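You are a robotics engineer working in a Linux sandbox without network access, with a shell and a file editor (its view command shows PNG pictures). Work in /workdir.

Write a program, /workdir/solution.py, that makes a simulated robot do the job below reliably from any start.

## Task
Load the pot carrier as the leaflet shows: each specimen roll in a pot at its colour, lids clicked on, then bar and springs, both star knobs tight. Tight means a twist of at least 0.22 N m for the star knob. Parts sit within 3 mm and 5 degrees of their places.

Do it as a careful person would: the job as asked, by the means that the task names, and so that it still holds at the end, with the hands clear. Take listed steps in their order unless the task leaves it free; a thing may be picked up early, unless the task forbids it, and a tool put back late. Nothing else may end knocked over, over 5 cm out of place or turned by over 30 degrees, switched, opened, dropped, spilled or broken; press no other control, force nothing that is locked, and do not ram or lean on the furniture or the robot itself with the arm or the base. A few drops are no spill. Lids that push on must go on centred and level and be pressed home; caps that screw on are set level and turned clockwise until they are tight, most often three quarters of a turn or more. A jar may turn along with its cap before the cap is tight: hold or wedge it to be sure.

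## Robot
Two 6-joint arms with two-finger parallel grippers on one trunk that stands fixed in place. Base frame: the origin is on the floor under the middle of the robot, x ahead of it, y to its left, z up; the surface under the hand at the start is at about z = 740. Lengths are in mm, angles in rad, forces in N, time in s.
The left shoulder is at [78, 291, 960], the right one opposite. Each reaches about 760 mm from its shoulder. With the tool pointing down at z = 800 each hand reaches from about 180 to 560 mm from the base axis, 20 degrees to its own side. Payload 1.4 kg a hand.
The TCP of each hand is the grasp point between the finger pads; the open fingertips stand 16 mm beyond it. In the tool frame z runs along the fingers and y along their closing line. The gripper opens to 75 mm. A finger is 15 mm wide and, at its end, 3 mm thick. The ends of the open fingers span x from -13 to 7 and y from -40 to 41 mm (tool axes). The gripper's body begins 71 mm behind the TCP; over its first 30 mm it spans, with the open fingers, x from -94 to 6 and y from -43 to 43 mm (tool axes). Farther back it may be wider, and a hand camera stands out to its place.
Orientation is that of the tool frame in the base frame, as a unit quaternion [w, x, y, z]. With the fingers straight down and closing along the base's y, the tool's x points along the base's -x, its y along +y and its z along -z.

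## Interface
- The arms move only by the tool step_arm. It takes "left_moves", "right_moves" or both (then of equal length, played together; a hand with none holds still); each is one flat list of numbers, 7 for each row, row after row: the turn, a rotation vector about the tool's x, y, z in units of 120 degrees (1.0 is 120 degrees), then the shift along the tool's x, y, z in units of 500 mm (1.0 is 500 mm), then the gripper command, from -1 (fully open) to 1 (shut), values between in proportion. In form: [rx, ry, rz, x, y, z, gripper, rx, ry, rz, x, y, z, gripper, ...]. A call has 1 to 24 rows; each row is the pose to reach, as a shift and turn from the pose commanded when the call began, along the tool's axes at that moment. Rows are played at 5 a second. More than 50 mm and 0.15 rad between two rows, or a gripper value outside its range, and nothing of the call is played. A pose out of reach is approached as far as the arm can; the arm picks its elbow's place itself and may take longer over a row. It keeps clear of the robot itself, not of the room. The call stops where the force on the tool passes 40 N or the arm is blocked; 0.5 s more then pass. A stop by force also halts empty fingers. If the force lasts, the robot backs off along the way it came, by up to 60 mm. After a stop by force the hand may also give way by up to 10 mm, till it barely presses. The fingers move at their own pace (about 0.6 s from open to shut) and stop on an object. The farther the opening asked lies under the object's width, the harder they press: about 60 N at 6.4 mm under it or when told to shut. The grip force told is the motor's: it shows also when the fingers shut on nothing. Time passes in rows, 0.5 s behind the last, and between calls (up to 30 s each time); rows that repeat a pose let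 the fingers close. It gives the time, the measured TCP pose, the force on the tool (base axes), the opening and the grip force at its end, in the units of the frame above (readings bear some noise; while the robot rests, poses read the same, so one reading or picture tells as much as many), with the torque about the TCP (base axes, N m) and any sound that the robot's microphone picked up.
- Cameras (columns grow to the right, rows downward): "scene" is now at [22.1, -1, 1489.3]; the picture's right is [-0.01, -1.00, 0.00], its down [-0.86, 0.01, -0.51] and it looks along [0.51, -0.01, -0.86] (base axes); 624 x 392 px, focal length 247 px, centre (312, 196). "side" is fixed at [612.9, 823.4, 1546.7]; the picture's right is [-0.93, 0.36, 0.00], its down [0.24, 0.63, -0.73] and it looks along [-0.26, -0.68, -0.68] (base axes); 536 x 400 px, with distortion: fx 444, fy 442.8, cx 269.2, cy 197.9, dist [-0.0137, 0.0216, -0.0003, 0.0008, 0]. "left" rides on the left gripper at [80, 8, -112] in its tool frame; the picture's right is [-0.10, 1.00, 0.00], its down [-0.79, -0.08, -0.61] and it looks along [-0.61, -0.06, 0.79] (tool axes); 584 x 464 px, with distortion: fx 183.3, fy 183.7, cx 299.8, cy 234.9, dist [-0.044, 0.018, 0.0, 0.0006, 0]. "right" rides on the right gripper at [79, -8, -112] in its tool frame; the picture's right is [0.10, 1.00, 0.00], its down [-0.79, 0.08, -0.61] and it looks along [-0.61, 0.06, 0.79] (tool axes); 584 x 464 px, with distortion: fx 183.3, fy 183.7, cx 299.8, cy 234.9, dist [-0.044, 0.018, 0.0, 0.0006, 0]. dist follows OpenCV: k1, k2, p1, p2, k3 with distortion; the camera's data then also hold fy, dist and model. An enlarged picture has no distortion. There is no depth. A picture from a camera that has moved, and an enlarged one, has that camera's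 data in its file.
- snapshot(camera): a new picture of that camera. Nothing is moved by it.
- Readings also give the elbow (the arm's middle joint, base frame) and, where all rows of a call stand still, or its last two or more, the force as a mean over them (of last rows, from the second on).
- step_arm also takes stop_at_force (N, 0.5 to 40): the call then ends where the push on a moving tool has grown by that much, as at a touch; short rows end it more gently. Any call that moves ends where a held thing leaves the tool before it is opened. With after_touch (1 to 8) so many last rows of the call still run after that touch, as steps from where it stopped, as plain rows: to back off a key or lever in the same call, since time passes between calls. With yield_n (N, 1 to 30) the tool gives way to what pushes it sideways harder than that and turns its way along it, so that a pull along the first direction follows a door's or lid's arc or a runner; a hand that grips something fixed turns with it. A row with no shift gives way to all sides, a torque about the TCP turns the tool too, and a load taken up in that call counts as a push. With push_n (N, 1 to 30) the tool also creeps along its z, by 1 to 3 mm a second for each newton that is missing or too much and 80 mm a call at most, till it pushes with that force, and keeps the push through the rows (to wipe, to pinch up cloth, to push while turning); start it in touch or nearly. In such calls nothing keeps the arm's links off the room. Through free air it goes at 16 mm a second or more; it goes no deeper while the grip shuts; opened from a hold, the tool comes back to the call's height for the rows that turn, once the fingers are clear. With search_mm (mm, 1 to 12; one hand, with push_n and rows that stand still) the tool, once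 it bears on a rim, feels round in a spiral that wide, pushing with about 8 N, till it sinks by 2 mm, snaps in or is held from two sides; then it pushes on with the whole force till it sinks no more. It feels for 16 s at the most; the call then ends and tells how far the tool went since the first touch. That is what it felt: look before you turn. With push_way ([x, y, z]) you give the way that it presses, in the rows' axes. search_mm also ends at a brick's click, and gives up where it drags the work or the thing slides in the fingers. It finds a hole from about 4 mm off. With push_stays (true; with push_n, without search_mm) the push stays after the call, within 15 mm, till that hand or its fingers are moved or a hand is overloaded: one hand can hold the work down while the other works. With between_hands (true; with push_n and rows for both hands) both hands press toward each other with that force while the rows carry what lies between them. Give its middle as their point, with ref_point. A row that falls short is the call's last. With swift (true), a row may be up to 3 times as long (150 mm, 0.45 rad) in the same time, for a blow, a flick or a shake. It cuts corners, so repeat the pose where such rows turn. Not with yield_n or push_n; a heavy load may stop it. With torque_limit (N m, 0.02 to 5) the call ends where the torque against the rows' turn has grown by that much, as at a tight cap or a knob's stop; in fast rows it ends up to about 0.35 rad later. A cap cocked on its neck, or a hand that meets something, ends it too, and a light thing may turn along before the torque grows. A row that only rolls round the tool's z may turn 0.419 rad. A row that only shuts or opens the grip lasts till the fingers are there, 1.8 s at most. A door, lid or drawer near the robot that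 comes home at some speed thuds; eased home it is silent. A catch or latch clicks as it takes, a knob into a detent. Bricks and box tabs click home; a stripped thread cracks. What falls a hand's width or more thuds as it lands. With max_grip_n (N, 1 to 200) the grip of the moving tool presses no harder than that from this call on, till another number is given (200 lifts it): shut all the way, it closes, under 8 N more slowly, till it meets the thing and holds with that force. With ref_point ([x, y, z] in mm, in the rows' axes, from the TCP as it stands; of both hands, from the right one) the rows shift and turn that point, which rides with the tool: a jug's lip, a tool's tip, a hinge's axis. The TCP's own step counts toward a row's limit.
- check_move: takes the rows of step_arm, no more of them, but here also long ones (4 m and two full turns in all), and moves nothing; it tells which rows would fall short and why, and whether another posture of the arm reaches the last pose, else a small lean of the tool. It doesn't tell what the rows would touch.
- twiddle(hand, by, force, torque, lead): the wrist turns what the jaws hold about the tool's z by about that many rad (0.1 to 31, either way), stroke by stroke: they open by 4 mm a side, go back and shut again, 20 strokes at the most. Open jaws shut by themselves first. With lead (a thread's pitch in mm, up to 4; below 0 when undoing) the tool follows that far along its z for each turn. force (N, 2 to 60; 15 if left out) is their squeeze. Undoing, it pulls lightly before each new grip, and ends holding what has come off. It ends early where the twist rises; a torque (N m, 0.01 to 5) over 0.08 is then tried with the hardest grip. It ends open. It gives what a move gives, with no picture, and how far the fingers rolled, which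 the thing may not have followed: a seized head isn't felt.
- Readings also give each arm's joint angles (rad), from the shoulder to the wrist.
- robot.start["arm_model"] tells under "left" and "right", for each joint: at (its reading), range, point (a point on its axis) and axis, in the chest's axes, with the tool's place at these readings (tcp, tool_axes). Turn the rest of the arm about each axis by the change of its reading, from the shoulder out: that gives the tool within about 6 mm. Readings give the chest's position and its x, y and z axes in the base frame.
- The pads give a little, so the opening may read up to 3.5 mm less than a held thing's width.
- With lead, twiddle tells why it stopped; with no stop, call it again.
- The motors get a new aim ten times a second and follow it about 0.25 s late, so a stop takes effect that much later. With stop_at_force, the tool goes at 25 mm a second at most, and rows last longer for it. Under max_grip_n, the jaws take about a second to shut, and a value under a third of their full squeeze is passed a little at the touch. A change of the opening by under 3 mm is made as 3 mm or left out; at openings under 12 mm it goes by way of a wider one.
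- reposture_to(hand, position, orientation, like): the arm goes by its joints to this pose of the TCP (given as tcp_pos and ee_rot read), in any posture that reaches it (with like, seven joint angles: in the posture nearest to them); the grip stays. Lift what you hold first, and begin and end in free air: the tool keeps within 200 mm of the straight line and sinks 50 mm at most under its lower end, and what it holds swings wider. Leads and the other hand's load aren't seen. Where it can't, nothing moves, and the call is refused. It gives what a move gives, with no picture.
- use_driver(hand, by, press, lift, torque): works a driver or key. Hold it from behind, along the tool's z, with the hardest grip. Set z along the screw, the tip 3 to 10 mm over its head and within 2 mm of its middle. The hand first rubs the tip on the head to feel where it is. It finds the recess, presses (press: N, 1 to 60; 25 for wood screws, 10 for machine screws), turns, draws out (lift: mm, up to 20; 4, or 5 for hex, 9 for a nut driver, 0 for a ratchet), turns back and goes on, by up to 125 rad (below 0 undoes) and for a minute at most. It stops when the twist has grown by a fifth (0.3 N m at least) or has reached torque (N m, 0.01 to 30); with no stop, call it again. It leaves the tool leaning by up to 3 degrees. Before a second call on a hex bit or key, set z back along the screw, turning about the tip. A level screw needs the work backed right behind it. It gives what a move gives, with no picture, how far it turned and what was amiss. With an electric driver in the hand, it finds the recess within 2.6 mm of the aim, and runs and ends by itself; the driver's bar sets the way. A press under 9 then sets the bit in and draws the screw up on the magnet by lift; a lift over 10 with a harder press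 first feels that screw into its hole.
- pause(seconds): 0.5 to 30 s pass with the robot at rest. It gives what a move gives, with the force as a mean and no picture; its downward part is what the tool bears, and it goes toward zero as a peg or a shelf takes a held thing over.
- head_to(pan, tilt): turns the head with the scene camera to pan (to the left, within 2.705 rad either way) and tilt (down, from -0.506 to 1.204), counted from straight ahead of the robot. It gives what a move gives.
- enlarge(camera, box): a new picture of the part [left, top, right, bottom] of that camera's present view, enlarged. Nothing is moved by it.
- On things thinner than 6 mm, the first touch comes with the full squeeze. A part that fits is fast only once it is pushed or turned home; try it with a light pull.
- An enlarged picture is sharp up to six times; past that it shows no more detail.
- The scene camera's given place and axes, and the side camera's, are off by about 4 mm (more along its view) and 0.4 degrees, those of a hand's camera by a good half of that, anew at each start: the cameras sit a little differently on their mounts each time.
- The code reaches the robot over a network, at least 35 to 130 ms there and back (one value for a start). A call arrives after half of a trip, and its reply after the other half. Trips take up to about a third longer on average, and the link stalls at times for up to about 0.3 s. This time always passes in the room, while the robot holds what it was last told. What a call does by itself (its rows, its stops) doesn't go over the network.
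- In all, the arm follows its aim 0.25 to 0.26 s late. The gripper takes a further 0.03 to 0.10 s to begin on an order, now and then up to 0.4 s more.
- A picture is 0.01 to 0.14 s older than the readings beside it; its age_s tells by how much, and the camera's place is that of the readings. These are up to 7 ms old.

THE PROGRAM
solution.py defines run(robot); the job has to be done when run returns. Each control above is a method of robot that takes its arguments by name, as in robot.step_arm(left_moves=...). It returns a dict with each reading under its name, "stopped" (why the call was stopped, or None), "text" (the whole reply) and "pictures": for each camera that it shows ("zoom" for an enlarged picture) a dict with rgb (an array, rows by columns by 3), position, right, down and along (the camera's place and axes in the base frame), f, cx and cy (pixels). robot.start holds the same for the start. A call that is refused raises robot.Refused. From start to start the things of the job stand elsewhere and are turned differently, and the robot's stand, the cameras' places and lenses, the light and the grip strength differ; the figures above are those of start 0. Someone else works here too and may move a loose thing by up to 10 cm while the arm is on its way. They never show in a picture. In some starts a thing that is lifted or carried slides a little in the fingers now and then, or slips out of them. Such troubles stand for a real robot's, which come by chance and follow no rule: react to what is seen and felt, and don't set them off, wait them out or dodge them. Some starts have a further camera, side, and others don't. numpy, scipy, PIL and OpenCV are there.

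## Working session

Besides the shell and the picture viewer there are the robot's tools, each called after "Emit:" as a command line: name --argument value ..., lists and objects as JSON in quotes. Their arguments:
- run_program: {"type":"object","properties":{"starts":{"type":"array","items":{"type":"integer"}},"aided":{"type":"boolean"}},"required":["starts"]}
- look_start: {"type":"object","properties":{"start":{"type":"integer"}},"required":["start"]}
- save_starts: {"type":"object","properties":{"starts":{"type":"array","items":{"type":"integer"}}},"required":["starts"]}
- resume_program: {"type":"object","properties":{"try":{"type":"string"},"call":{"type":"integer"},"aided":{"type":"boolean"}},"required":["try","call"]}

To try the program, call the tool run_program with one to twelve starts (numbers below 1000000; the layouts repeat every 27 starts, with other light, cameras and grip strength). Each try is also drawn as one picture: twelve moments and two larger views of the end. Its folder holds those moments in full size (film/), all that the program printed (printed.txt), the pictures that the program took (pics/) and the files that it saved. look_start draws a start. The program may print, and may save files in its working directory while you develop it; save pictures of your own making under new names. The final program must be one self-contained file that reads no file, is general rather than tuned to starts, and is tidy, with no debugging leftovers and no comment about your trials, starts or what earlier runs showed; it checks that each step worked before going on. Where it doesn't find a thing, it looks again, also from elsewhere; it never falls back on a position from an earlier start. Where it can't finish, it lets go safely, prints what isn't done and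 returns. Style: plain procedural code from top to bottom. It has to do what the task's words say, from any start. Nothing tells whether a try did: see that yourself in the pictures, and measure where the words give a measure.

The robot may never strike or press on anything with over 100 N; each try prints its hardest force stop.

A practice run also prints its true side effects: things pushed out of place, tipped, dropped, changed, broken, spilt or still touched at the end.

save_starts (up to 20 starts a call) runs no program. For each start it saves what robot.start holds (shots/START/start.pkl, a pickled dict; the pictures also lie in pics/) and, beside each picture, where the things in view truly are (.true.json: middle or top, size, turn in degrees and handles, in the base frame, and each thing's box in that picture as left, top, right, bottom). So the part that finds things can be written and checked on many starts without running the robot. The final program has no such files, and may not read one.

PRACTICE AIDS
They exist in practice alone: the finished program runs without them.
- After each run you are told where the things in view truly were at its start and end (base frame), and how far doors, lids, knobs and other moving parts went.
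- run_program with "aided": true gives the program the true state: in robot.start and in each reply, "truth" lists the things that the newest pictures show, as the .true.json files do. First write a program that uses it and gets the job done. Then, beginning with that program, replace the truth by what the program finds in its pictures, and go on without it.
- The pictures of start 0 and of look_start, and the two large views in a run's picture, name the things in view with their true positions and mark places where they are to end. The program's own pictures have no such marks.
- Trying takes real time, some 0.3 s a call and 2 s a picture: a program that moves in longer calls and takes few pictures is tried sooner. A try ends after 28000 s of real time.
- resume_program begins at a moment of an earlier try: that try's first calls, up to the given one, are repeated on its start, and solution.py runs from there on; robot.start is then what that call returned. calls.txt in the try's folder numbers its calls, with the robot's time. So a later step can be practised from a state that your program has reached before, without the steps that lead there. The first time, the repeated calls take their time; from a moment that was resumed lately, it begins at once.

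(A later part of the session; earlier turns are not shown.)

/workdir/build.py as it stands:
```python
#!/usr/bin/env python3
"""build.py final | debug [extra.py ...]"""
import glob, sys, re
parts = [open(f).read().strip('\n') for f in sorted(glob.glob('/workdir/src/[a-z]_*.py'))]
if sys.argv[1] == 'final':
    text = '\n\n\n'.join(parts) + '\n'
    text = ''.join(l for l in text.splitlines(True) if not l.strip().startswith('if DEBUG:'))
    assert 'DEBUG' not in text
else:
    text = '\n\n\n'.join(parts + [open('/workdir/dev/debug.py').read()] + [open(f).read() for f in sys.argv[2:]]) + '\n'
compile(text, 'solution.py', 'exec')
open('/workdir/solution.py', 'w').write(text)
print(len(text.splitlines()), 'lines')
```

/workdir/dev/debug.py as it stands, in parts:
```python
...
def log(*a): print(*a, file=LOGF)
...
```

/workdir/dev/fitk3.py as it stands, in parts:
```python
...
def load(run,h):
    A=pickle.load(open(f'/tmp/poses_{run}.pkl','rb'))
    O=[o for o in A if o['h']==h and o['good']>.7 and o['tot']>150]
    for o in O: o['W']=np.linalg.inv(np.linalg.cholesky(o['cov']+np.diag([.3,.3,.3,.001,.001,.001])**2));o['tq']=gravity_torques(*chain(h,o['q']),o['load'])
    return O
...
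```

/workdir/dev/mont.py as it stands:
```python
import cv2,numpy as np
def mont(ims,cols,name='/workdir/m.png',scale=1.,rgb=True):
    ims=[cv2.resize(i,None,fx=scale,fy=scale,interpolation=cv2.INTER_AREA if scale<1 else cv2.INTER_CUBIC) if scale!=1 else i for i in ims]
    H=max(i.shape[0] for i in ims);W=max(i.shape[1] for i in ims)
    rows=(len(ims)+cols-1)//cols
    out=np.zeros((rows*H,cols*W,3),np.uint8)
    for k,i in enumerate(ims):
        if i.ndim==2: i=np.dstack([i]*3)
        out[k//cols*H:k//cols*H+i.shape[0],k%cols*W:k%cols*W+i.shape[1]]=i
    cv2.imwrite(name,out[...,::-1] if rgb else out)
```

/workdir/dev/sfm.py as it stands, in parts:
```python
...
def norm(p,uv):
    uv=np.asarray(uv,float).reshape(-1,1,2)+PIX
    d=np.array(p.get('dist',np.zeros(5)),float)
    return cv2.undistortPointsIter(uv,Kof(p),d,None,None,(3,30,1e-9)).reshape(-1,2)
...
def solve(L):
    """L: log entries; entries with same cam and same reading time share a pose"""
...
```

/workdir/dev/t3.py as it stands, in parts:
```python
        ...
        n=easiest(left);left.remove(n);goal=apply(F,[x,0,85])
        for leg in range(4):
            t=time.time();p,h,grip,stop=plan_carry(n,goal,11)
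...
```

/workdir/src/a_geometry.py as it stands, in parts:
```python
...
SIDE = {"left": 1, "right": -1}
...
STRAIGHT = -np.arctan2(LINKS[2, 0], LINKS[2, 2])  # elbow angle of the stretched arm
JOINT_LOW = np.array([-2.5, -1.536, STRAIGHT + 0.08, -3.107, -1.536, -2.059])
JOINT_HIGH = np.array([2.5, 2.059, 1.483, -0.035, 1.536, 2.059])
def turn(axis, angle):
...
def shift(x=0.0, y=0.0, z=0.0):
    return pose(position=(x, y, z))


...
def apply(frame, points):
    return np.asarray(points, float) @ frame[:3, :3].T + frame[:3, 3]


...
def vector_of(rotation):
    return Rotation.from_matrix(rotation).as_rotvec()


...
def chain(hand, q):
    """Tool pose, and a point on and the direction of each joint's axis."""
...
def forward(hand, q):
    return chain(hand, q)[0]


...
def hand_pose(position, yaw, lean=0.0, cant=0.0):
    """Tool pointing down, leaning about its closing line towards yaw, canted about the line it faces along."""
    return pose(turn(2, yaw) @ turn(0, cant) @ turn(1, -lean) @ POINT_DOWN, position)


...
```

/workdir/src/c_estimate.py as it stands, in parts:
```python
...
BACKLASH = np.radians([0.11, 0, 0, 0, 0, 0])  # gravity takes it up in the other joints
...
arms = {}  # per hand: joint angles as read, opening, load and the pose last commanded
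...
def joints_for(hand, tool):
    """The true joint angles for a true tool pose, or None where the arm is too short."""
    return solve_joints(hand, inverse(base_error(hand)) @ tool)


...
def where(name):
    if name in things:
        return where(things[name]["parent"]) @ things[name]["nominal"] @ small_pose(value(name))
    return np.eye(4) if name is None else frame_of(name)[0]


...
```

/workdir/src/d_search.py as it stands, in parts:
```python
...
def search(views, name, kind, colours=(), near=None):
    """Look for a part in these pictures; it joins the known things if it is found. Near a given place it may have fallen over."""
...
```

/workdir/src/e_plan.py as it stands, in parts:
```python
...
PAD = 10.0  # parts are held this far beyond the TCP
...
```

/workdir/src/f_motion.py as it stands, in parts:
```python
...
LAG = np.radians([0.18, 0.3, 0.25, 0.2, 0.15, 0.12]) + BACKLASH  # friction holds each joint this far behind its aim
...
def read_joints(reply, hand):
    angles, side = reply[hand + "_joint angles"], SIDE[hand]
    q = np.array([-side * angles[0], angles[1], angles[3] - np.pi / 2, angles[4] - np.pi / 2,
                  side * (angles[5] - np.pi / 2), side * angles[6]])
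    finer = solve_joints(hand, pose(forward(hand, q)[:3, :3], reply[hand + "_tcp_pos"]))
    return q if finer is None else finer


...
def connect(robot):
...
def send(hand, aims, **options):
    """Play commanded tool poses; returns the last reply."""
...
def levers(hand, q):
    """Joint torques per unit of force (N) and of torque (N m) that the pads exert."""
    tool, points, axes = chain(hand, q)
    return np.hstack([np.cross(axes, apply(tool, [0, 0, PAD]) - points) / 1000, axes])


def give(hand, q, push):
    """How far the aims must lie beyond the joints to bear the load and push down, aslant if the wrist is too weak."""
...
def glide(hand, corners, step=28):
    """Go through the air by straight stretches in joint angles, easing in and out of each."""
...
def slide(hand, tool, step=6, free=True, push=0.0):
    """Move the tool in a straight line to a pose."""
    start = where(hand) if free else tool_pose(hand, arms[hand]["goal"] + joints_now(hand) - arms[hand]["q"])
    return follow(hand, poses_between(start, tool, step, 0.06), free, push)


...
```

```bash
cd /workdir/dev && cat > jfit3.py <<'E'
from lib import *
o=pickle.load(open(sorted(glob.glob('../runs/*/steps.pkl'))[-1],'rb'));h='right'
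def raw(r):
    a,side=r[h+'_joint angles'],SIDE[h]
    return np.array([-side*a[0],a[1],a[3]-np.pi/2,a[4]-np.pi/2,side*(a[5]-np.pi/2),side*a[6]])
A=np.degrees([x[0] for x in o]);R=np.degrees([raw(x[1]) for x in o]);R2=np.degrees([raw(x[2]) for x in o]);F=np.degrees([read_joints(x[1],h) for x in o]);F2=np.degrees([read_joints(x[2],h) for x in o])
for sl in (slice(1,40),slice(40,80),slice(81,120),slice(120,160)):
    print('raw err',(R-A)[sl].std(0),'finer err',(F-A)[sl].std(0),'late raw',(R2-R)[sl].std(0),'late finer',(F2-F)[sl].std(0))
C=[(x[3][:3,3]-forward(h,raw(x[2]))[:3,3],x[3][:3,3]-x[2][h+'_tcp_pos']) for x in o if x[3] is not None];print('cam-FK',np.std(C,0)[0],'cam-tcp',np.std(C,0)[1])
for k in list(range(41,53))+list(range(121,133)): print(k,'daim',(A[k]-A[k-1])[:4],'draw',(R[k]-R2[k-1])[:4],'err',(R[k]-A[k])[:4],'finer-raw',(F[k]-R[k])[:4])
E
python3 jfit3.py
```

```text
raw err [0.12 0.21 0.3  0.25 0.16 0.15] finer err [0.11 0.22 0.29 0.26 0.16 0.16] late raw [0.05 0.04 0.04 0.02 0.03 0.02] late finer [0.03 0.05 0.1  0.11 0.04 0.03]
raw err [0.08 0.19 0.24 0.23 0.18 0.13] finer err [0.07 0.2  0.25 0.23 0.18 0.14] late raw [0.02 0.02 0.02 0.04 0.03 0.01] late finer [0.02 0.05 0.1  0.1  0.04 0.02]
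raw err [0.13 0.45 0.83 0.5  0.17 0.15] finer err [0.12 0.55 0.98 0.6  0.17 0.15] late raw [0.05 0.11 0.27 0.17 0.02 0.05] late finer [0.04 0.28 0.58 0.34 0.04 0.06]
raw err [0.1  0.45 0.99 0.52 0.16 0.12] finer err [0.1  0.52 1.11 0.61 0.17 0.13] late raw [0.04 0.07 0.16 0.08 0.05 0.04] late finer [0.04 0.16 0.36 0.24 0.06 0.04]
cam-FK [0.28 0.3  0.42] cam-tcp [0.16 0.14 0.14]
41 daim [-0.23  0.09 -0.05  0.05] draw [-0.23  0.11  0.4  -0.23] err [-0.12  0.02  0.32 -0.28] finer-raw [ 0.05 -0.02 -0.01  0.03]
42 daim [ 0.04 -0.11  0.1  -0.07] draw [ 0.    0.   -0.17  0.23] err [-0.04  0.02  0.05  0.02] finer-raw [ 0.04 -0.02  0.13 -0.11]
43 daim [ 0.07 -0.03 -0.13  0.09] draw [0. 0. 0. 0.] err [-0.11  0.05  0.18 -0.19] finer-raw [-0.02 -0.12  0.33 -0.21]
44 daim [ 0.01 -0.2   0.   -0.01] draw [ 0.11  0.   -0.23  0.  ] err [ 0.    0.26 -0.06 -0.07] finer-raw [ 0.06  0.01  0.03 -0.04]
45 daim [-0.09  0.05 -0.37  0.47] draw [-0.11  0.    0.    0.06] err [-0.02  0.21  0.31 -0.36] finer-raw [ 0.08 -0.01  0.05 -0.04]
46 daim [ 0.13 -0.01 -0.27  0.09] draw [ 0.23  0.   -0.4   0.4 ] err [ 0.08  0.21  0.18 -0.05] finer-raw [-0.03 -0.04  0.09 -0.06]
47 daim [-0.04  0.07 -0.14  0.07] draw [-0.11  0.   -0.52  0.34] err [ 0.01  0.14 -0.2   0.23] finer-raw [-0.    0.08 -0.12  0.04]
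48 daim [-0.21 -0.03 -0.13  0.15] draw [-0.11  0.   -0.06  0.06] err [ 0.1   0.17 -0.13  0.13] finer-raw [ 0.02 -0.01  0.09 -0.09]
49 daim [ 0.02  0.04 -0.12  0.1 ] draw [ 0.    0.    0.17 -0.17] err [ 0.08  0.13  0.16 -0.14] finer-raw [-0.01  0.01 -0.06  0.05]
50 daim [-0.09 -0.02 -0.07 -0.11] draw [-0.11  0.   -0.29  0.17] err [ 0.06  0.16 -0.05  0.14] finer-raw [ 0.02 -0.04  0.05 -0.01]
51 daim [0.22 0.   0.05 0.14] draw [ 0.11  0.   -0.11  0.11] err [-0.04  0.16 -0.22  0.11] finer-raw [ 0.04  0.01  0.04 -0.05]
52 daim [-0.09 -0.12 -0.05 -0.02] draw [-0.11  0.   -0.11  0.17] err [-0.06  0.28 -0.28  0.3 ] finer-raw [ 0.1   0.05 -0.09  0.04]
121 daim [-0.09 -0.15  0.15  0.14] draw [ 0.   -0.06  0.23  0.4 ] err [-0.01 -0.3   0.77 -0.36] finer-raw [-0.03 -0.01 -0.05  0.06]
122 daim [ 0.04 -0.09 -0.17  0.07] draw [ 0.06  0.74 -1.89  0.8 ] err [ 0.    0.59 -1.06  0.49] finer-raw [-0.02  0.15 -0.35  0.2 ]
123 daim [ 0.09 -0.26 -0.03 -0.09] draw [0.06 0.8  0.   0.29] err [-0.08  1.53 -1.03  0.87] finer-raw [ 0.01  0.02 -0.07  0.05]
124 daim [0.14 0.08 0.18 0.02] draw [ 0.   -1.49  1.89 -1.43] err [-0.23 -0.15  1.08 -0.75] finer-raw [ 0.05 -0.24  0.69 -0.45]
125 daim [-0.18  0.07  0.18  0.05] draw [-0.06  0.17 -0.69  0.74] err [-0.11 -0.05  0.22 -0.05] finer-raw [ 0.03 -0.04  0.14 -0.1 ]
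126 daim [ 0.03 -0.22  0.02  0.03] draw [-0.11 -0.06 -1.49  0.69] err [-0.25  0.11 -1.29  0.61] finer-raw [ 0.02  0.    0.07 -0.08]
127 daim [ 0.02 -0.13 -0.13  0.11] draw [ 0.    0.11  1.6  -0.4 ] err [-0.16  0.52  0.49  0.09] finer-raw [-0.05  0.02 -0.1   0.09]
128 daim [-0.15 -0.27  0.14  0.14] draw [ 0.   -0.92  1.2  -0.4 ] err [-0.01 -0.12  1.39 -0.45] finer-raw [ 0.01  0.19 -0.27  0.08]
129 daim [-0.01 -0.27 -0.06 -0.33] draw [-0.11  0.34 -1.6   0.57] err [-0.11  0.49 -0.16  0.46] finer-raw [-0.06  0.26 -0.58  0.33]
130 daim [-0.04  0.22 -0.05  0.11] draw [ 0.06 -0.11  0.92 -0.63] err [ 0.1   0.04  0.8  -0.34] finer-raw [ 0.02  0.2  -0.38  0.19]
131 daim [-0.23  0.15 -0.01  0.24] draw [-0.23 -0.17 -0.52  0.4 ] err [ 0.05 -0.29  0.3  -0.29] finer-raw [-0.03 -0.   -0.09  0.09]
132 daim [ 0.01  0.21  0.27 -0.1 ] draw [ 0.    0.46 -0.23  0.11] err [ 0.04 -0.03 -0.2  -0.07] finer-raw [ 0.03 -0.19  0.46 -0.27]
```

```bash
cd /workdir/dev && cat > jfit4.py <<'E'
exec(open('jfit3.py').read().split('for sl in')[0])
def cart(q,ref):
    T,T0=forward(h,np.radians(q)),forward(h,np.radians(ref));Rz=turn(2,-np.radians(ref[0]))
    return np.r_[Rz@(T[:3,3]-T0[:3,3]),np.degrees(Rz@vector_of(T[:3,:3]@T0[:3,:3].T))]
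def wrist(q):
    P=chain(h,np.radians(q))[1];return np.linalg.norm(P[3]-P[1])
E=np.array([cart(r,a) for r,a in zip(R,A)]);W=np.array([wrist(r)-wrist(a) for r,a in zip(R,A)])
for sl in (slice(1,40),slice(40,80),slice(81,120),slice(120,160)):
    print('cart err',E[sl].std(0),'mean',E[sl].mean(0),'wrist dist',W[sl].std().round(2),'autocorr',np.array([np.corrcoef(E[sl][1:,j],E[sl][:-1,j])[0,1] for j in range(6)]),np.corrcoef(W[sl][1:],W[sl][:-1])[0,1].round(2))
for k in list(range(41,53))+list(range(121,140)): print(k,'daim',cart(A[k],A[k-1]),'moved',cart(R[k],R2[k-1]),'err',E[k],W[k].round(2))
print(A[41],A[121])
E
python3 jfit4.py
```

```text
cart err [0.72 1.16 2.16 0.13 0.26 0.21] mean [-0.23  0.08 -0.84  0.04  0.13 -0.02] wrist dist 0.67 autocorr [ 0.34 -0.42  0.06 -0.19 -0.07 -0.41] 0.46
cart err [0.32 0.83 1.6  0.15 0.19 0.16] mean [ 0.03  0.19  0.4   0.03 -0.03 -0.04] wrist dist 0.52 autocorr [0.03 0.74 0.75 0.44 0.63 0.52] 0.57
cart err [0.86 1.32 2.87 0.15 0.35 0.16] mean [-0.14 -0.03 -0.74  0.03  0.11 -0.1 ] wrist dist 0.5 autocorr [-0.02 -0.25 -0.13 -0.03 -0.16  0.11] 0.24
cart err [1.1  1.   4.2  0.13 0.47 0.16] mean [ 0.   -0.26 -1.64  0.09  0.14 -0.01] wrist dist 0.58 autocorr [0.26 0.67 0.11 0.4  0.12 0.32] 0.3
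41 daim [-0.03 -2.26 -0.57 -0.04  0.09 -0.27] moved [-0.85 -2.22 -3.08  0.07  0.27 -0.53] err [-0.27 -0.73 -1.65  0.12  0.05 -0.12] -0.72
42 daim [-0.12 -0.05  0.5  -0.11 -0.08 -0.03] moved [-0.17 -0.33  0.66 -0.09  0.06 -0.07] err [-0.26  0.03 -0.47  0.14  0.08 -0.04] -0.1
43 daim [ 0.2  -0.03  0.96 -0.12 -0.08 -0.21] moved [0. 0. 0. 0. 0. 0.] err [-0.01  0.4  -1.24  0.36  0.04  0.24] -0.39
44 daim [ 0.11  0.55  1.78  0.19 -0.22 -0.03] moved [ 0.97 -0.18  1.47 -0.22 -0.25 -0.47] err [ 0.41 -0.33 -1.75 -0.05  0.12 -0.2 ] 0.13
45 daim [-0.29 -1.08  1.01 -0.02  0.14 -0.24] moved [-0.25 -1.14 -0.11 -0.07  0.07 -0.02] err [ 0.01 -0.39 -3.08 -0.1   0.16  0.02] -0.69
46 daim [ 0.77  1.61  1.53  0.14 -0.18  0.15] moved [ 0.16  2.23  1.76  0.1  -0.01  0.09] err [-0.59  0.24 -2.85 -0.14  0.33 -0.04] -0.39
47 daim [ 0.29 -0.22  0.08  0.08 -0.   -0.11] moved [ 0.78 -1.05  2.58 -0.   -0.17 -0.11] err [-0.1  -0.59 -0.35 -0.22  0.17 -0.04] 0.45
48 daim [-0.07 -1.95  0.84 -0.05 -0.01 -0.1 ] moved [-0.   -1.05  0.25  0.    0.   -0.11] err [-0.03  0.3  -0.94 -0.17  0.17 -0.06] 0.29
49 daim [0.11 1.   0.18 0.24 0.02 0.14] moved [-0.01  1.25 -0.79  0.39 -0.01  0.14] err [-0.15  0.56 -1.91 -0.02  0.15 -0.05] -0.35
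50 daim [ 0.7  -0.73  0.86  0.04 -0.2  -0.11] moved [ 0.5  -1.05  1.47 -0.   -0.11 -0.11] err [-0.35  0.23 -1.29 -0.06  0.24 -0.06] 0.12
51 daim [-0.75  1.69 -0.57 -0.16  0.2   0.36] moved [0.04 1.05 0.5  0.   0.   0.11] err [ 0.44 -0.41 -0.22  0.1   0.03 -0.3 ] 0.48
52 daim [ 0.3  -1.48  1.47 -0.17 -0.19 -0.22] moved [-0.22 -1.14  0.4  -0.07  0.06 -0.02] err [-0.08 -0.07 -1.29  0.2   0.29 -0.1 ] 0.61
121 daim [-0.8  -0.46  0.35  0.15  0.14  0.03] moved [-2.11  0.33 -1.71  0.09  0.57  0.07] err [-0.67 -0.27 -1.04  0.04  0.13 -0.19] -0.47
122 daim [ 0.3   0.69  1.9   0.14 -0.17 -0.06] moved [ 1.77  1.05  2.6   0.16 -0.33  0.04] err [ 0.68 -0.25 -0.47 -0.03  0.03 -0.16] 0.59
123 daim [ 0.63  0.86  3.14  0.05 -0.37 -0.09] moved [-1.86  0.67 -9.13  0.04  1.09  0.01] err [ -1.69  -1.06 -11.53  -0.03   1.38  -0.12] 0.58
124 daim [-0.67  1.05 -2.13 -0.11  0.29 -0.03] moved [ 1.23 -0.    6.66 -0.   -1.03  0.  ] err [-0.22 -2.11 -3.74  0.08  0.17 -0.09] -0.66
125 daim [-0.72 -2.18 -1.99 -0.03  0.3  -0.28] moved [-0.88 -0.63  1.03  0.    0.23 -0.06] err [-0.39 -0.55 -0.72  0.11  0.1   0.13] -0.13
126 daim [ 0.04  0.12  2.12 -0.02 -0.16 -0.08] moved [ 1.77 -1.17  8.77  0.07 -0.85 -0.2 ] err [ 1.35 -1.85  5.93  0.2  -0.58  0.01] 0.74
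127 daim [ 0.07  0.15  1.91 -0.14 -0.16  0.23] moved [ -3.26   0.24 -10.69   0.01   1.31   0.16] err [-2.29 -0.82 -8.89  0.27  1.12 -0.03] -0.3
128 daim [-0.66 -1.82  1.66  0.06  0.03 -0.39] moved [-1.15 -0.75  2.77 -0.25 -0.13 -0.06] err [-2.28  0.33 -6.68  0.04  0.8   0.22] -0.86
129 daim [ 1.55  0.01  3.91  0.18 -0.62 -0.28] moved [ 2.21 -0.62  5.51  0.34 -0.65 -0.35] err [-1.62 -0.3  -5.07  0.2   0.77  0.16] 0.1
130 daim [-0.44 -0.63 -2.33  0.01  0.3  -0.21] moved [-0.2  -0.36 -3.43 -0.16  0.19 -0.38] err [-1.09  0.98 -4.85  0.02  0.51 -0.05] -0.48
131 daim [-0.9  -3.02 -2.04 -0.11  0.38 -0.38] moved [ 0.21 -2.36  4.32 -0.06 -0.31  0.02] err [ 0.42  1.36  1.78  0.16 -0.29  0.36] -0.18
132 daim [-0.57 -0.25 -3.7   0.04  0.39 -0.31] moved [-0.16 -0.77 -3.69  0.03  0.39 -0.65] err [ 0.84  0.84  1.79  0.15 -0.29  0.02] 0.12
133 daim [ 0.36  1.19  0.87 -0.13 -0.12 -0.26] moved [ 1.04  1.18  3.34  0.03 -0.39 -0.01] err [ 0.92  0.9   3.39  0.28 -0.41  0.4 ] 0.32
134 daim [ 0.49  1.49 -0.29 -0.11 -0.11  0.38] moved [ -2.19   0.17 -10.76  -0.34   1.08  -0.02] err [-1.76 -0.41 -7.07  0.05  0.79 -0.  ] -0.57
135 daim [ 0.07 -2.1   0.43  0.01 -0.03 -0.22] moved [ 1.19 -1.89  4.55 -0.   -0.52 -0.17] err [-0.16  0.43 -1.16  0.03  0.02  0.1 ] -0.43
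136 daim [ 0.44 -1.66  0.82 -0.07 -0.15 -0.08] moved [ 0.26 -1.34  2.6  -0.07 -0.18 -0.03] err [-0.34  0.74  0.62  0.03 -0.02  0.16] -0.18
137 daim [-0.21 -1.28 -0.3  -0.11  0.05 -0.03] moved [ 1.34 -1.3   2.28 -0.04 -0.35 -0.07] err [ 1.2   0.72  3.2   0.11 -0.41  0.12] 0.45
138 daim [ 0.64  0.39  0.2  -0.08 -0.18  0.22] moved [ 0.25 -0.   -0.66 -0.    0.11 -0.  ] err [ 0.8   0.33  2.34  0.19 -0.12 -0.09] 0.97
139 daim [ 0.62  0.75  2.64 -0.04 -0.35  0.06] moved [ 1.05  1.31  0.27  0.04 -0.22  0.07] err [ 1.23  0.89 -0.03  0.26  0.01 -0.08] 1.14
[ 23.49  34.59 -16.52 -53.74  -3.61  -5.6 ] [  7.63  64.82 -61.27 -43.86   6.21   7.15]
```

```bash
cd /workdir && cat > dev/exp9.py <<'E'
KEEP = False
PAR = {}
def felt(hand, q, error):
    rows = levers(hand, q) * [1000, 1000, 1000, 150, 150, 150]
    square = rows @ rows.T
    return np.linalg.solve(square + PAR['lam']**2 * np.eye(6), square @ error)
def drive(hand, path, free=True, push=0.0):
    arm, aims = arms[hand], []
    last = arm["goal"] - PAR['err'] * felt(hand, arm["q"], arm["goal"] - arm["q"]) if free else arm["goal"]
    for goal in path:
        arm["way"] = np.clip(arm["way"] + PAR['steep'] * (goal - last) / LAG, -1, 1)
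        aim = goal + arm["sag"] + PAR['lag'] * LAG * arm["way"] + give(hand, goal, push)
        aims.append(forward(hand, np.clip(aim, JOINT_LOW + 0.01, JOINT_HIGH - 0.01)))
        last = goal
    arm["goal"] = last
    reply = send(hand, [*aims, *[aims[-1]] * PAR['rep']])
    behind = [goal - arm["read"] for goal in path if abs(goal[0] - arm["read"][0]) > 0.012]
    if free and behind and not reply["stopped"]:
        arm["q"] = arm["read"] + BACKLASH * np.sign(behind[-1])
    if free:
        arm["sag"] = np.clip(arm["sag"] + PAR['gain'] * felt(hand, arm["q"], arm["goal"] - arm["q"]), -0.06, 0.06)
    return reply
VARS = [dict(lam=0, err=1, steep=4, lag=1, gain=.7, rep=1), dict(lam=70, err=1, steep=4, lag=.6, gain=.3, rep=1), dict(lam=70, err=0, steep=4, lag=1, gain=.7, rep=1),
        dict(lam=70, err=1, steep=1, lag=.8, gain=.3, rep=1), dict(lam=70, err=0, steep=2, lag=.7, gain=.5, rep=0)]
def run(robot):
    connect(robot)
    h = 'right'; rng = np.random.default_rng(1); PAR.update(VARS[0])
    out = {}
    for P, lean in (([480, -100, 930], 0.5), ([630, -150, 900], 0.6), ([675, -200, 900], 0.7)):
        T0 = hand_pose(P, 0.3, lean); glide(h, [joints_for(h, T0)])
        bend = int(np.degrees(arms[h]['q'][2] - STRAIGHT))
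        for v, par in enumerate(VARS):
            PAR.update(par)
            for k in range(10):
                slide(h, shift(*rng.normal(0, 3, 2) - [6, 0], 15) @ T0); T = shift(*rng.normal(0, 1, 3)) @ T0; seq = []
                for i in range(5):
                    slide(h, T); seq.append(apply(where(h), [0, 0, PAD]) - apply(T, [0, 0, PAD]))
                out.setdefault((bend, v), []).append(seq)
    for key, e in out.items():
        e = np.array(e); log(key, 'xy', np.sqrt((e[..., :2]**2).sum(-1).mean(0)), 'z', np.sqrt((e[..., 2]**2).mean(0)))
E
./build.py debug dev/exp9.py
```

```text
2284 lines
```

Emit:
run_program --starts '[127]'

```text
start 127: the program ran to its end; ended at 996 s after 904 calls; force stops 0; side effects: none; picture: runs/024_start127/film.png
truly, at the start (base frame, mm): small test pot middle [539.0, 262.0, 780.0], turned -116.0 degrees; red specimen roll middle [358.0, 176.0, 772.0], turned -30.0 degrees; small test pot middle [430.0, 193.0, 780.0], turned -84.0 degrees; yellow specimen roll middle [382.0, 332.0, 772.0], turned -90.0 degrees; small test pot middle [608.0, 342.0, 780.0], turned 162.0 degrees; green specimen roll middle [348.0, 54.0, 772.0], turned -80.0 degrees; small test pot middle [625.0, 185.0, 780.0], turned 69.0 degrees; blue specimen roll middle [506.0, 179.0, 772.0], turned -120.0 degrees; clamp bar middle [447.0, -55.0, 747.0], turned 97.0 degrees; clamp spring middle [403.0, -270.0, 750.0], turned -124.0 degrees; clamp spring middle [432.0, -362.0, 750.0], turned -104.0 degrees; test pot lid middle [537.0, -264.0, 748.0], turned -122.0 degrees; test pot lid middle [655.0, -494.0, 748.0], turned -76.0 degrees; test pot lid middle [622.0, -213.0, 748.0], turned -102.0 degrees; test pot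 lid middle [757.0, -344.0, 748.0], turned -84.0 degrees; star knob middle [373.0, -346.0, 752.0], turned -113.0 degrees
truly, at the end (base frame, mm): small test pot middle [539.0, 262.0, 780.0], turned -116.0 degrees; red specimen roll middle [358.0, 176.0, 772.0], turned -30.0 degrees; small test pot middle [430.0, 193.0, 780.0], turned -84.0 degrees; yellow specimen roll middle [382.0, 332.0, 772.0], turned -90.0 degrees; small test pot middle [608.0, 342.0, 780.0], turned 162.0 degrees; green specimen roll middle [348.0, 54.0, 772.0], turned -80.0 degrees; small test pot middle [625.0, 185.0, 780.0], turned 69.0 degrees; blue specimen roll middle [506.0, 179.0, 772.0], turned -120.0 degrees; clamp bar middle [447.0, -55.0, 747.0], turned 97.0 degrees; clamp spring middle [403.0, -270.0, 750.0], turned -124.0 degrees; clamp spring middle [432.0, -362.0, 750.0], turned -104.0 degrees; test pot lid middle [537.0, -264.0, 748.0], turned -122.0 degrees; test pot lid middle [655.0, -494.0, 748.0], turned -76.0 degrees; test pot lid middle [622.0, -213.0, 748.0], turned -102.0 degrees; test pot lid middle [757.0, -344.0, 748.0], turned -84.0 degrees; star knob middle [373.0, -346.0, 752.0], turned -113.0 degrees
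```

```bash
cd /workdir && cat $(ls -d runs/* | tail -1)/log.txt | cut -c1-150 | tail -16
```

```text
(70, 0) xy [1.95 1.24 1.4  1.37 0.62] z [1.32 1.26 1.38 1.47 0.97]
(70, 1) xy [0.66 0.59 0.72 0.47 0.65] z [1.63 1.24 0.83 0.76 0.66]
(70, 2) xy [2.03 1.84 1.36 1.07 0.91] z [1.24 1.19 1.22 1.35 1.45]
(70, 3) xy [0.95 0.91 0.79 0.44 0.69] z [1.25 0.94 0.83 0.81 0.58]
(70, 4) xy [1.04 0.95 0.74 0.93 0.84] z [1.74 0.91 0.69 1.   1.01]
(30, 0) xy [2.11 1.26 1.12 1.39 1.41] z [3.31 3.16 2.99 3.79 3.97]
(30, 1) xy [1.37 1.11 1.25 1.15 1.07] z [2.3  3.06 4.05 2.89 3.08]
(30, 2) xy [2.53 1.92 1.23 1.49 1.31] z [3.74 3.29 2.69 3.32 2.68]
(30, 3) xy [1.73 1.07 0.76 0.71 0.9 ] z [3.71 2.34 1.23 1.36 1.52]
(30, 4) xy [2.07 1.45 0.95 1.01 0.77] z [3.31 2.5  1.76 1.7  2.21]
(21, 0) xy [2.25 1.69 1.3  1.14 1.23] z [4.99 5.04 5.14 5.45 4.95]
(21, 1) xy [1.68 1.46 1.42 1.32 1.63] z [4.83 2.32 2.75 2.19 4.1 ]
(21, 2) xy [2.93 2.84 2.01 2.4  1.6 ] z [3.98 2.79 4.58 4.75 4.03]
(21, 3) xy [2.25 1.64 1.3  1.13 1.2 ] z [2.37 3.43 2.81 2.43 3.79]
(21, 4) xy [1.85 1.2  0.95 0.93 0.9 ] z [3.64 3.29 1.89 1.8  2.91]
```

```bash
cd /workdir && python3 - <<'E'
s=open('dev/exp9.py').read()
a=s.index('VARS = [');b=s.index('def run')
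s=s[:a]+"""VARS = [dict(lam=0, err=1, steep=1, lag=.55, gain=.25, rep=1), dict(lam=70, err=1, steep=1, lag=.55, gain=.25, rep=1), dict(lam=70, err=1, steep=1, lag=.3, gain=.4, rep=1),
        dict(lam=0, err=0, steep=1, lag=.55, gain=.45, rep=1), dict(lam=70, err=1, steep=1, lag=.55, gain=.25, rep=0)]
"""+s[b:]
s=s.replace('range(10)','range(14)').replace('range(5):','range(4):')
open('dev/exp9.py','w').write(s)
E
./build.py debug dev/exp9.py
```

```text
2284 lines
```

Emit:
run_program --starts '[129]'

```text
start 129: the program ran to its end; ended at 1156 s after 1053 calls; force stops 0; side effects: none; picture: runs/025_start129/film.png
truly, at the start (base frame, mm): small test pot middle [463.0, 465.0, 780.0], turned 131.0 degrees; red specimen roll middle [352.0, 364.0, 772.0], turned 60.0 degrees; small test pot middle [467.0, 376.0, 780.0], turned -16.0 degrees; yellow specimen roll middle [359.0, 459.0, 772.0], turned -9.0 degrees; small test pot middle [702.0, 440.0, 780.0], turned -84.0 degrees; green specimen roll middle [383.0, 299.0, 772.0], turned -120.0 degrees; small test pot middle [589.0, 230.0, 780.0], turned -132.0 degrees; blue specimen roll middle [275.0, 438.0, 772.0], turned 106.0 degrees; clamp bar middle [333.0, 25.0, 747.0], turned -99.0 degrees; clamp spring middle [359.0, -223.0, 750.0], turned -95.0 degrees; clamp spring middle [283.0, -360.0, 750.0], turned 96.0 degrees; test pot lid middle [507.0, -260.0, 748.0], turned -3.0 degrees; test pot lid middle [531.0, -350.0, 748.0], turned 100.0 degrees; test pot lid middle [622.0, -152.0, 748.0], turned 8.0 degrees; test pot lid middle [652.0, -231.0, 748.0], turned -90.0 degrees; star knob middle [332.0, -271.0, 752.0], turned -162.0 degrees
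truly, at the end (base frame, mm): small test pot middle [463.0, 465.0, 780.0], turned 131.0 degrees; red specimen roll middle [352.0, 364.0, 772.0], turned 60.0 degrees; small test pot middle [467.0, 376.0, 780.0], turned -16.0 degrees; yellow specimen roll middle [359.0, 459.0, 772.0], turned -9.0 degrees; small test pot middle [702.0, 440.0, 780.0], turned -84.0 degrees; green specimen roll middle [383.0, 299.0, 772.0], turned -120.0 degrees; small test pot middle [589.0, 230.0, 780.0], turned -132.0 degrees; blue specimen roll middle [275.0, 438.0, 772.0], turned 106.0 degrees; clamp bar middle [333.0, 25.0, 747.0], turned -99.0 degrees; clamp spring middle [359.0, -223.0, 750.0], turned -95.0 degrees; clamp spring middle [283.0, -360.0, 750.0], turned 96.0 degrees; test pot lid middle [507.0, -260.0, 748.0], turned -3.0 degrees; test pot lid middle [531.0, -350.0, 748.0], turned 100.0 degrees; test pot lid middle [622.0, -152.0, 748.0], turned 8.0 degrees; test pot lid middle [652.0, -231.0, 748.0], turned -90.0 degrees; star knob middle [332.0, -271.0, 752.0], turned -162.0 degrees
```

```bash
cd /workdir && cat $(ls -d runs/* | tail -1)/log.txt | cut -c1-150 | tail -16
```

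```text
(70, 0) xy [1.47 0.83 0.59 0.67] z [1.66 1.12 0.96 0.71]
(70, 1) xy [1.21 0.9  0.79 0.62] z [1.64 0.73 0.76 0.74]
(70, 2) xy [1.09 0.7  0.65 0.58] z [2.49 1.55 0.91 0.73]
(70, 3) xy [1.34 1.05 0.76 0.71] z [1.9  0.93 1.01 0.93]
(70, 4) xy [0.98 0.67 0.65 0.55] z [1.78 0.95 0.74 0.57]
(29, 0) xy [2.01 1.11 0.6  0.61] z [1.58 1.42 1.46 1.75]
(29, 1) xy [1.82 1.1  0.91 0.87] z [2.61 1.33 1.63 1.39]
(29, 2) xy [1.68 0.97 0.73 0.6 ] z [3.27 1.78 1.17 1.29]
(29, 3) xy [1.95 1.39 1.05 1.04] z [2.67 2.03 1.71 1.59]
(29, 4) xy [1.96 1.01 0.7  0.69] z [2.49 1.84 1.51 1.39]
(21, 0) xy [1.52 0.91 1.13 0.87] z [2.   1.39 1.53 1.78]
(21, 1) xy [1.66 1.   0.77 0.79] z [2.78 1.65 1.59 1.84]
(21, 2) xy [1.61 1.09 0.78 0.94] z [3.28 1.78 1.37 1.39]
(21, 3) xy [1.74 1.5  1.19 1.09] z [3.46 1.95 1.09 2.22]
(21, 4) xy [1.72 1.19 1.09 0.82] z [2.83 1.94 2.11 1.51]
```

```bash
cd /workdir && python3 - <<'E'
import glob,re
for f in sorted(glob.glob('runs/019_*/log.txt')):
    L=open(f).read().split('\n');bad=[]
    for i,l in enumerate(L):
        if l.startswith('fetch'):
            n=l[6:l.index('[')].strip();lk=[x for x in L[i+1:i+8] if x.startswith('   look')][:2]
            for k,x in enumerate(lk):
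                m=re.search("'%s': \(([0-9.]+), ([0-9.]+)"%n,x)
                if not m or float(m[1])<.55 or float(m[2])<.55: bad.append((n,k,x.split()[1],m and m.groups()))
    print(f[5:17],bad)
E
grep -n -B12 -A3 "pot 1 is not" runs/019_start113/log.txt | cut -c1-170
```

```text
019_start113 [('pot 1', 1, '102', ('1.0', '0.16')), ('lid 1', 0, '299', ('1.0', '0.05')), ('lid 1', 1, '316', ('0.95', '0.15')), ('lid 1', 1, '333', ('1.0', '0.21')), ('lid 4', 1, '350', ('0.33', '0.53'))]
019_start115 [('pot 2', 0, '74', None), ('pot 2', 1, '78', None)]
019_start119 []
019_start122 [('knob 1', 1, '323', ('1.0', '0.5'))]
019_start124 []
019_start127 [('lid 2', 1, '170', ('1.0', '0.0'))]
019_start128 [('lid 3', 1, '160', ('1.0', '0.0'))]
019_start129 []
019_start131 []
019_start132 []
019_start137 []
019_start138 []
98-   in hand 0.5 True [0.63 0.16 0.54] [-0.07  1.22  0.  ]
99-   settle 6 1.83
100-   peck 0 18.0 [-0.5  -1.12 11.49]
101-   down [-0.4  -0.79  0.01]
102-   look 96 {'carrier': (1.0, 0.98), 'pot 4': (1.0, 1.0), 'knob 2': (0.65, 0.38)}
103-placed pot 4 True [-0.3  -0.27  0.  ] [0. 0. 0.] 379.0
104-checkpoint load_pot-36 379.0 cpu 31 rss 255
105-fetch pot 1 [747.51 158.43 780.  ] 0 7.87 left [-12.  65.] (array([420.91, 186.82, 740.  ]), array([0., 0., 1.]))
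106-   way 0.44 [[582.0, -5.0, 849.0], [583.0, -5.0, 881.0], [718.0, 175.0, 884.0], [718.0, 175.0, 884.0]]
107-   look 98 {'pot 1': (1.0, 1.0)}
108-   head 100 {}
109-   look 102 {'lid 4': (0.37, 0.5), 'pot 1': (1.0, 0.16)}
110:MISHAP the pot 1 is not where it was 389.1 {'call': 144, 'pic': 102}
111-   way 4.51 [[716.0, 175.0, 817.0], [718.0, 176.0, 1004.0], [-54.0, 495.0, 1019.0], [-54.0, 495.0, 1019.0]]
112-  found pot 1 (array([782.15, 228.51, 780.  ]), 0) [746.87 158.62 780.  ]
113-fetch pot 1 [782.15 228.51 780.  ] 0 10.26 left [ 0. 70.] (array([420.85, 186.87, 740.  ]), array([0., 0., 1.]))<stdin>:8: SyntaxWarning: invalid escape sequence '\('
```

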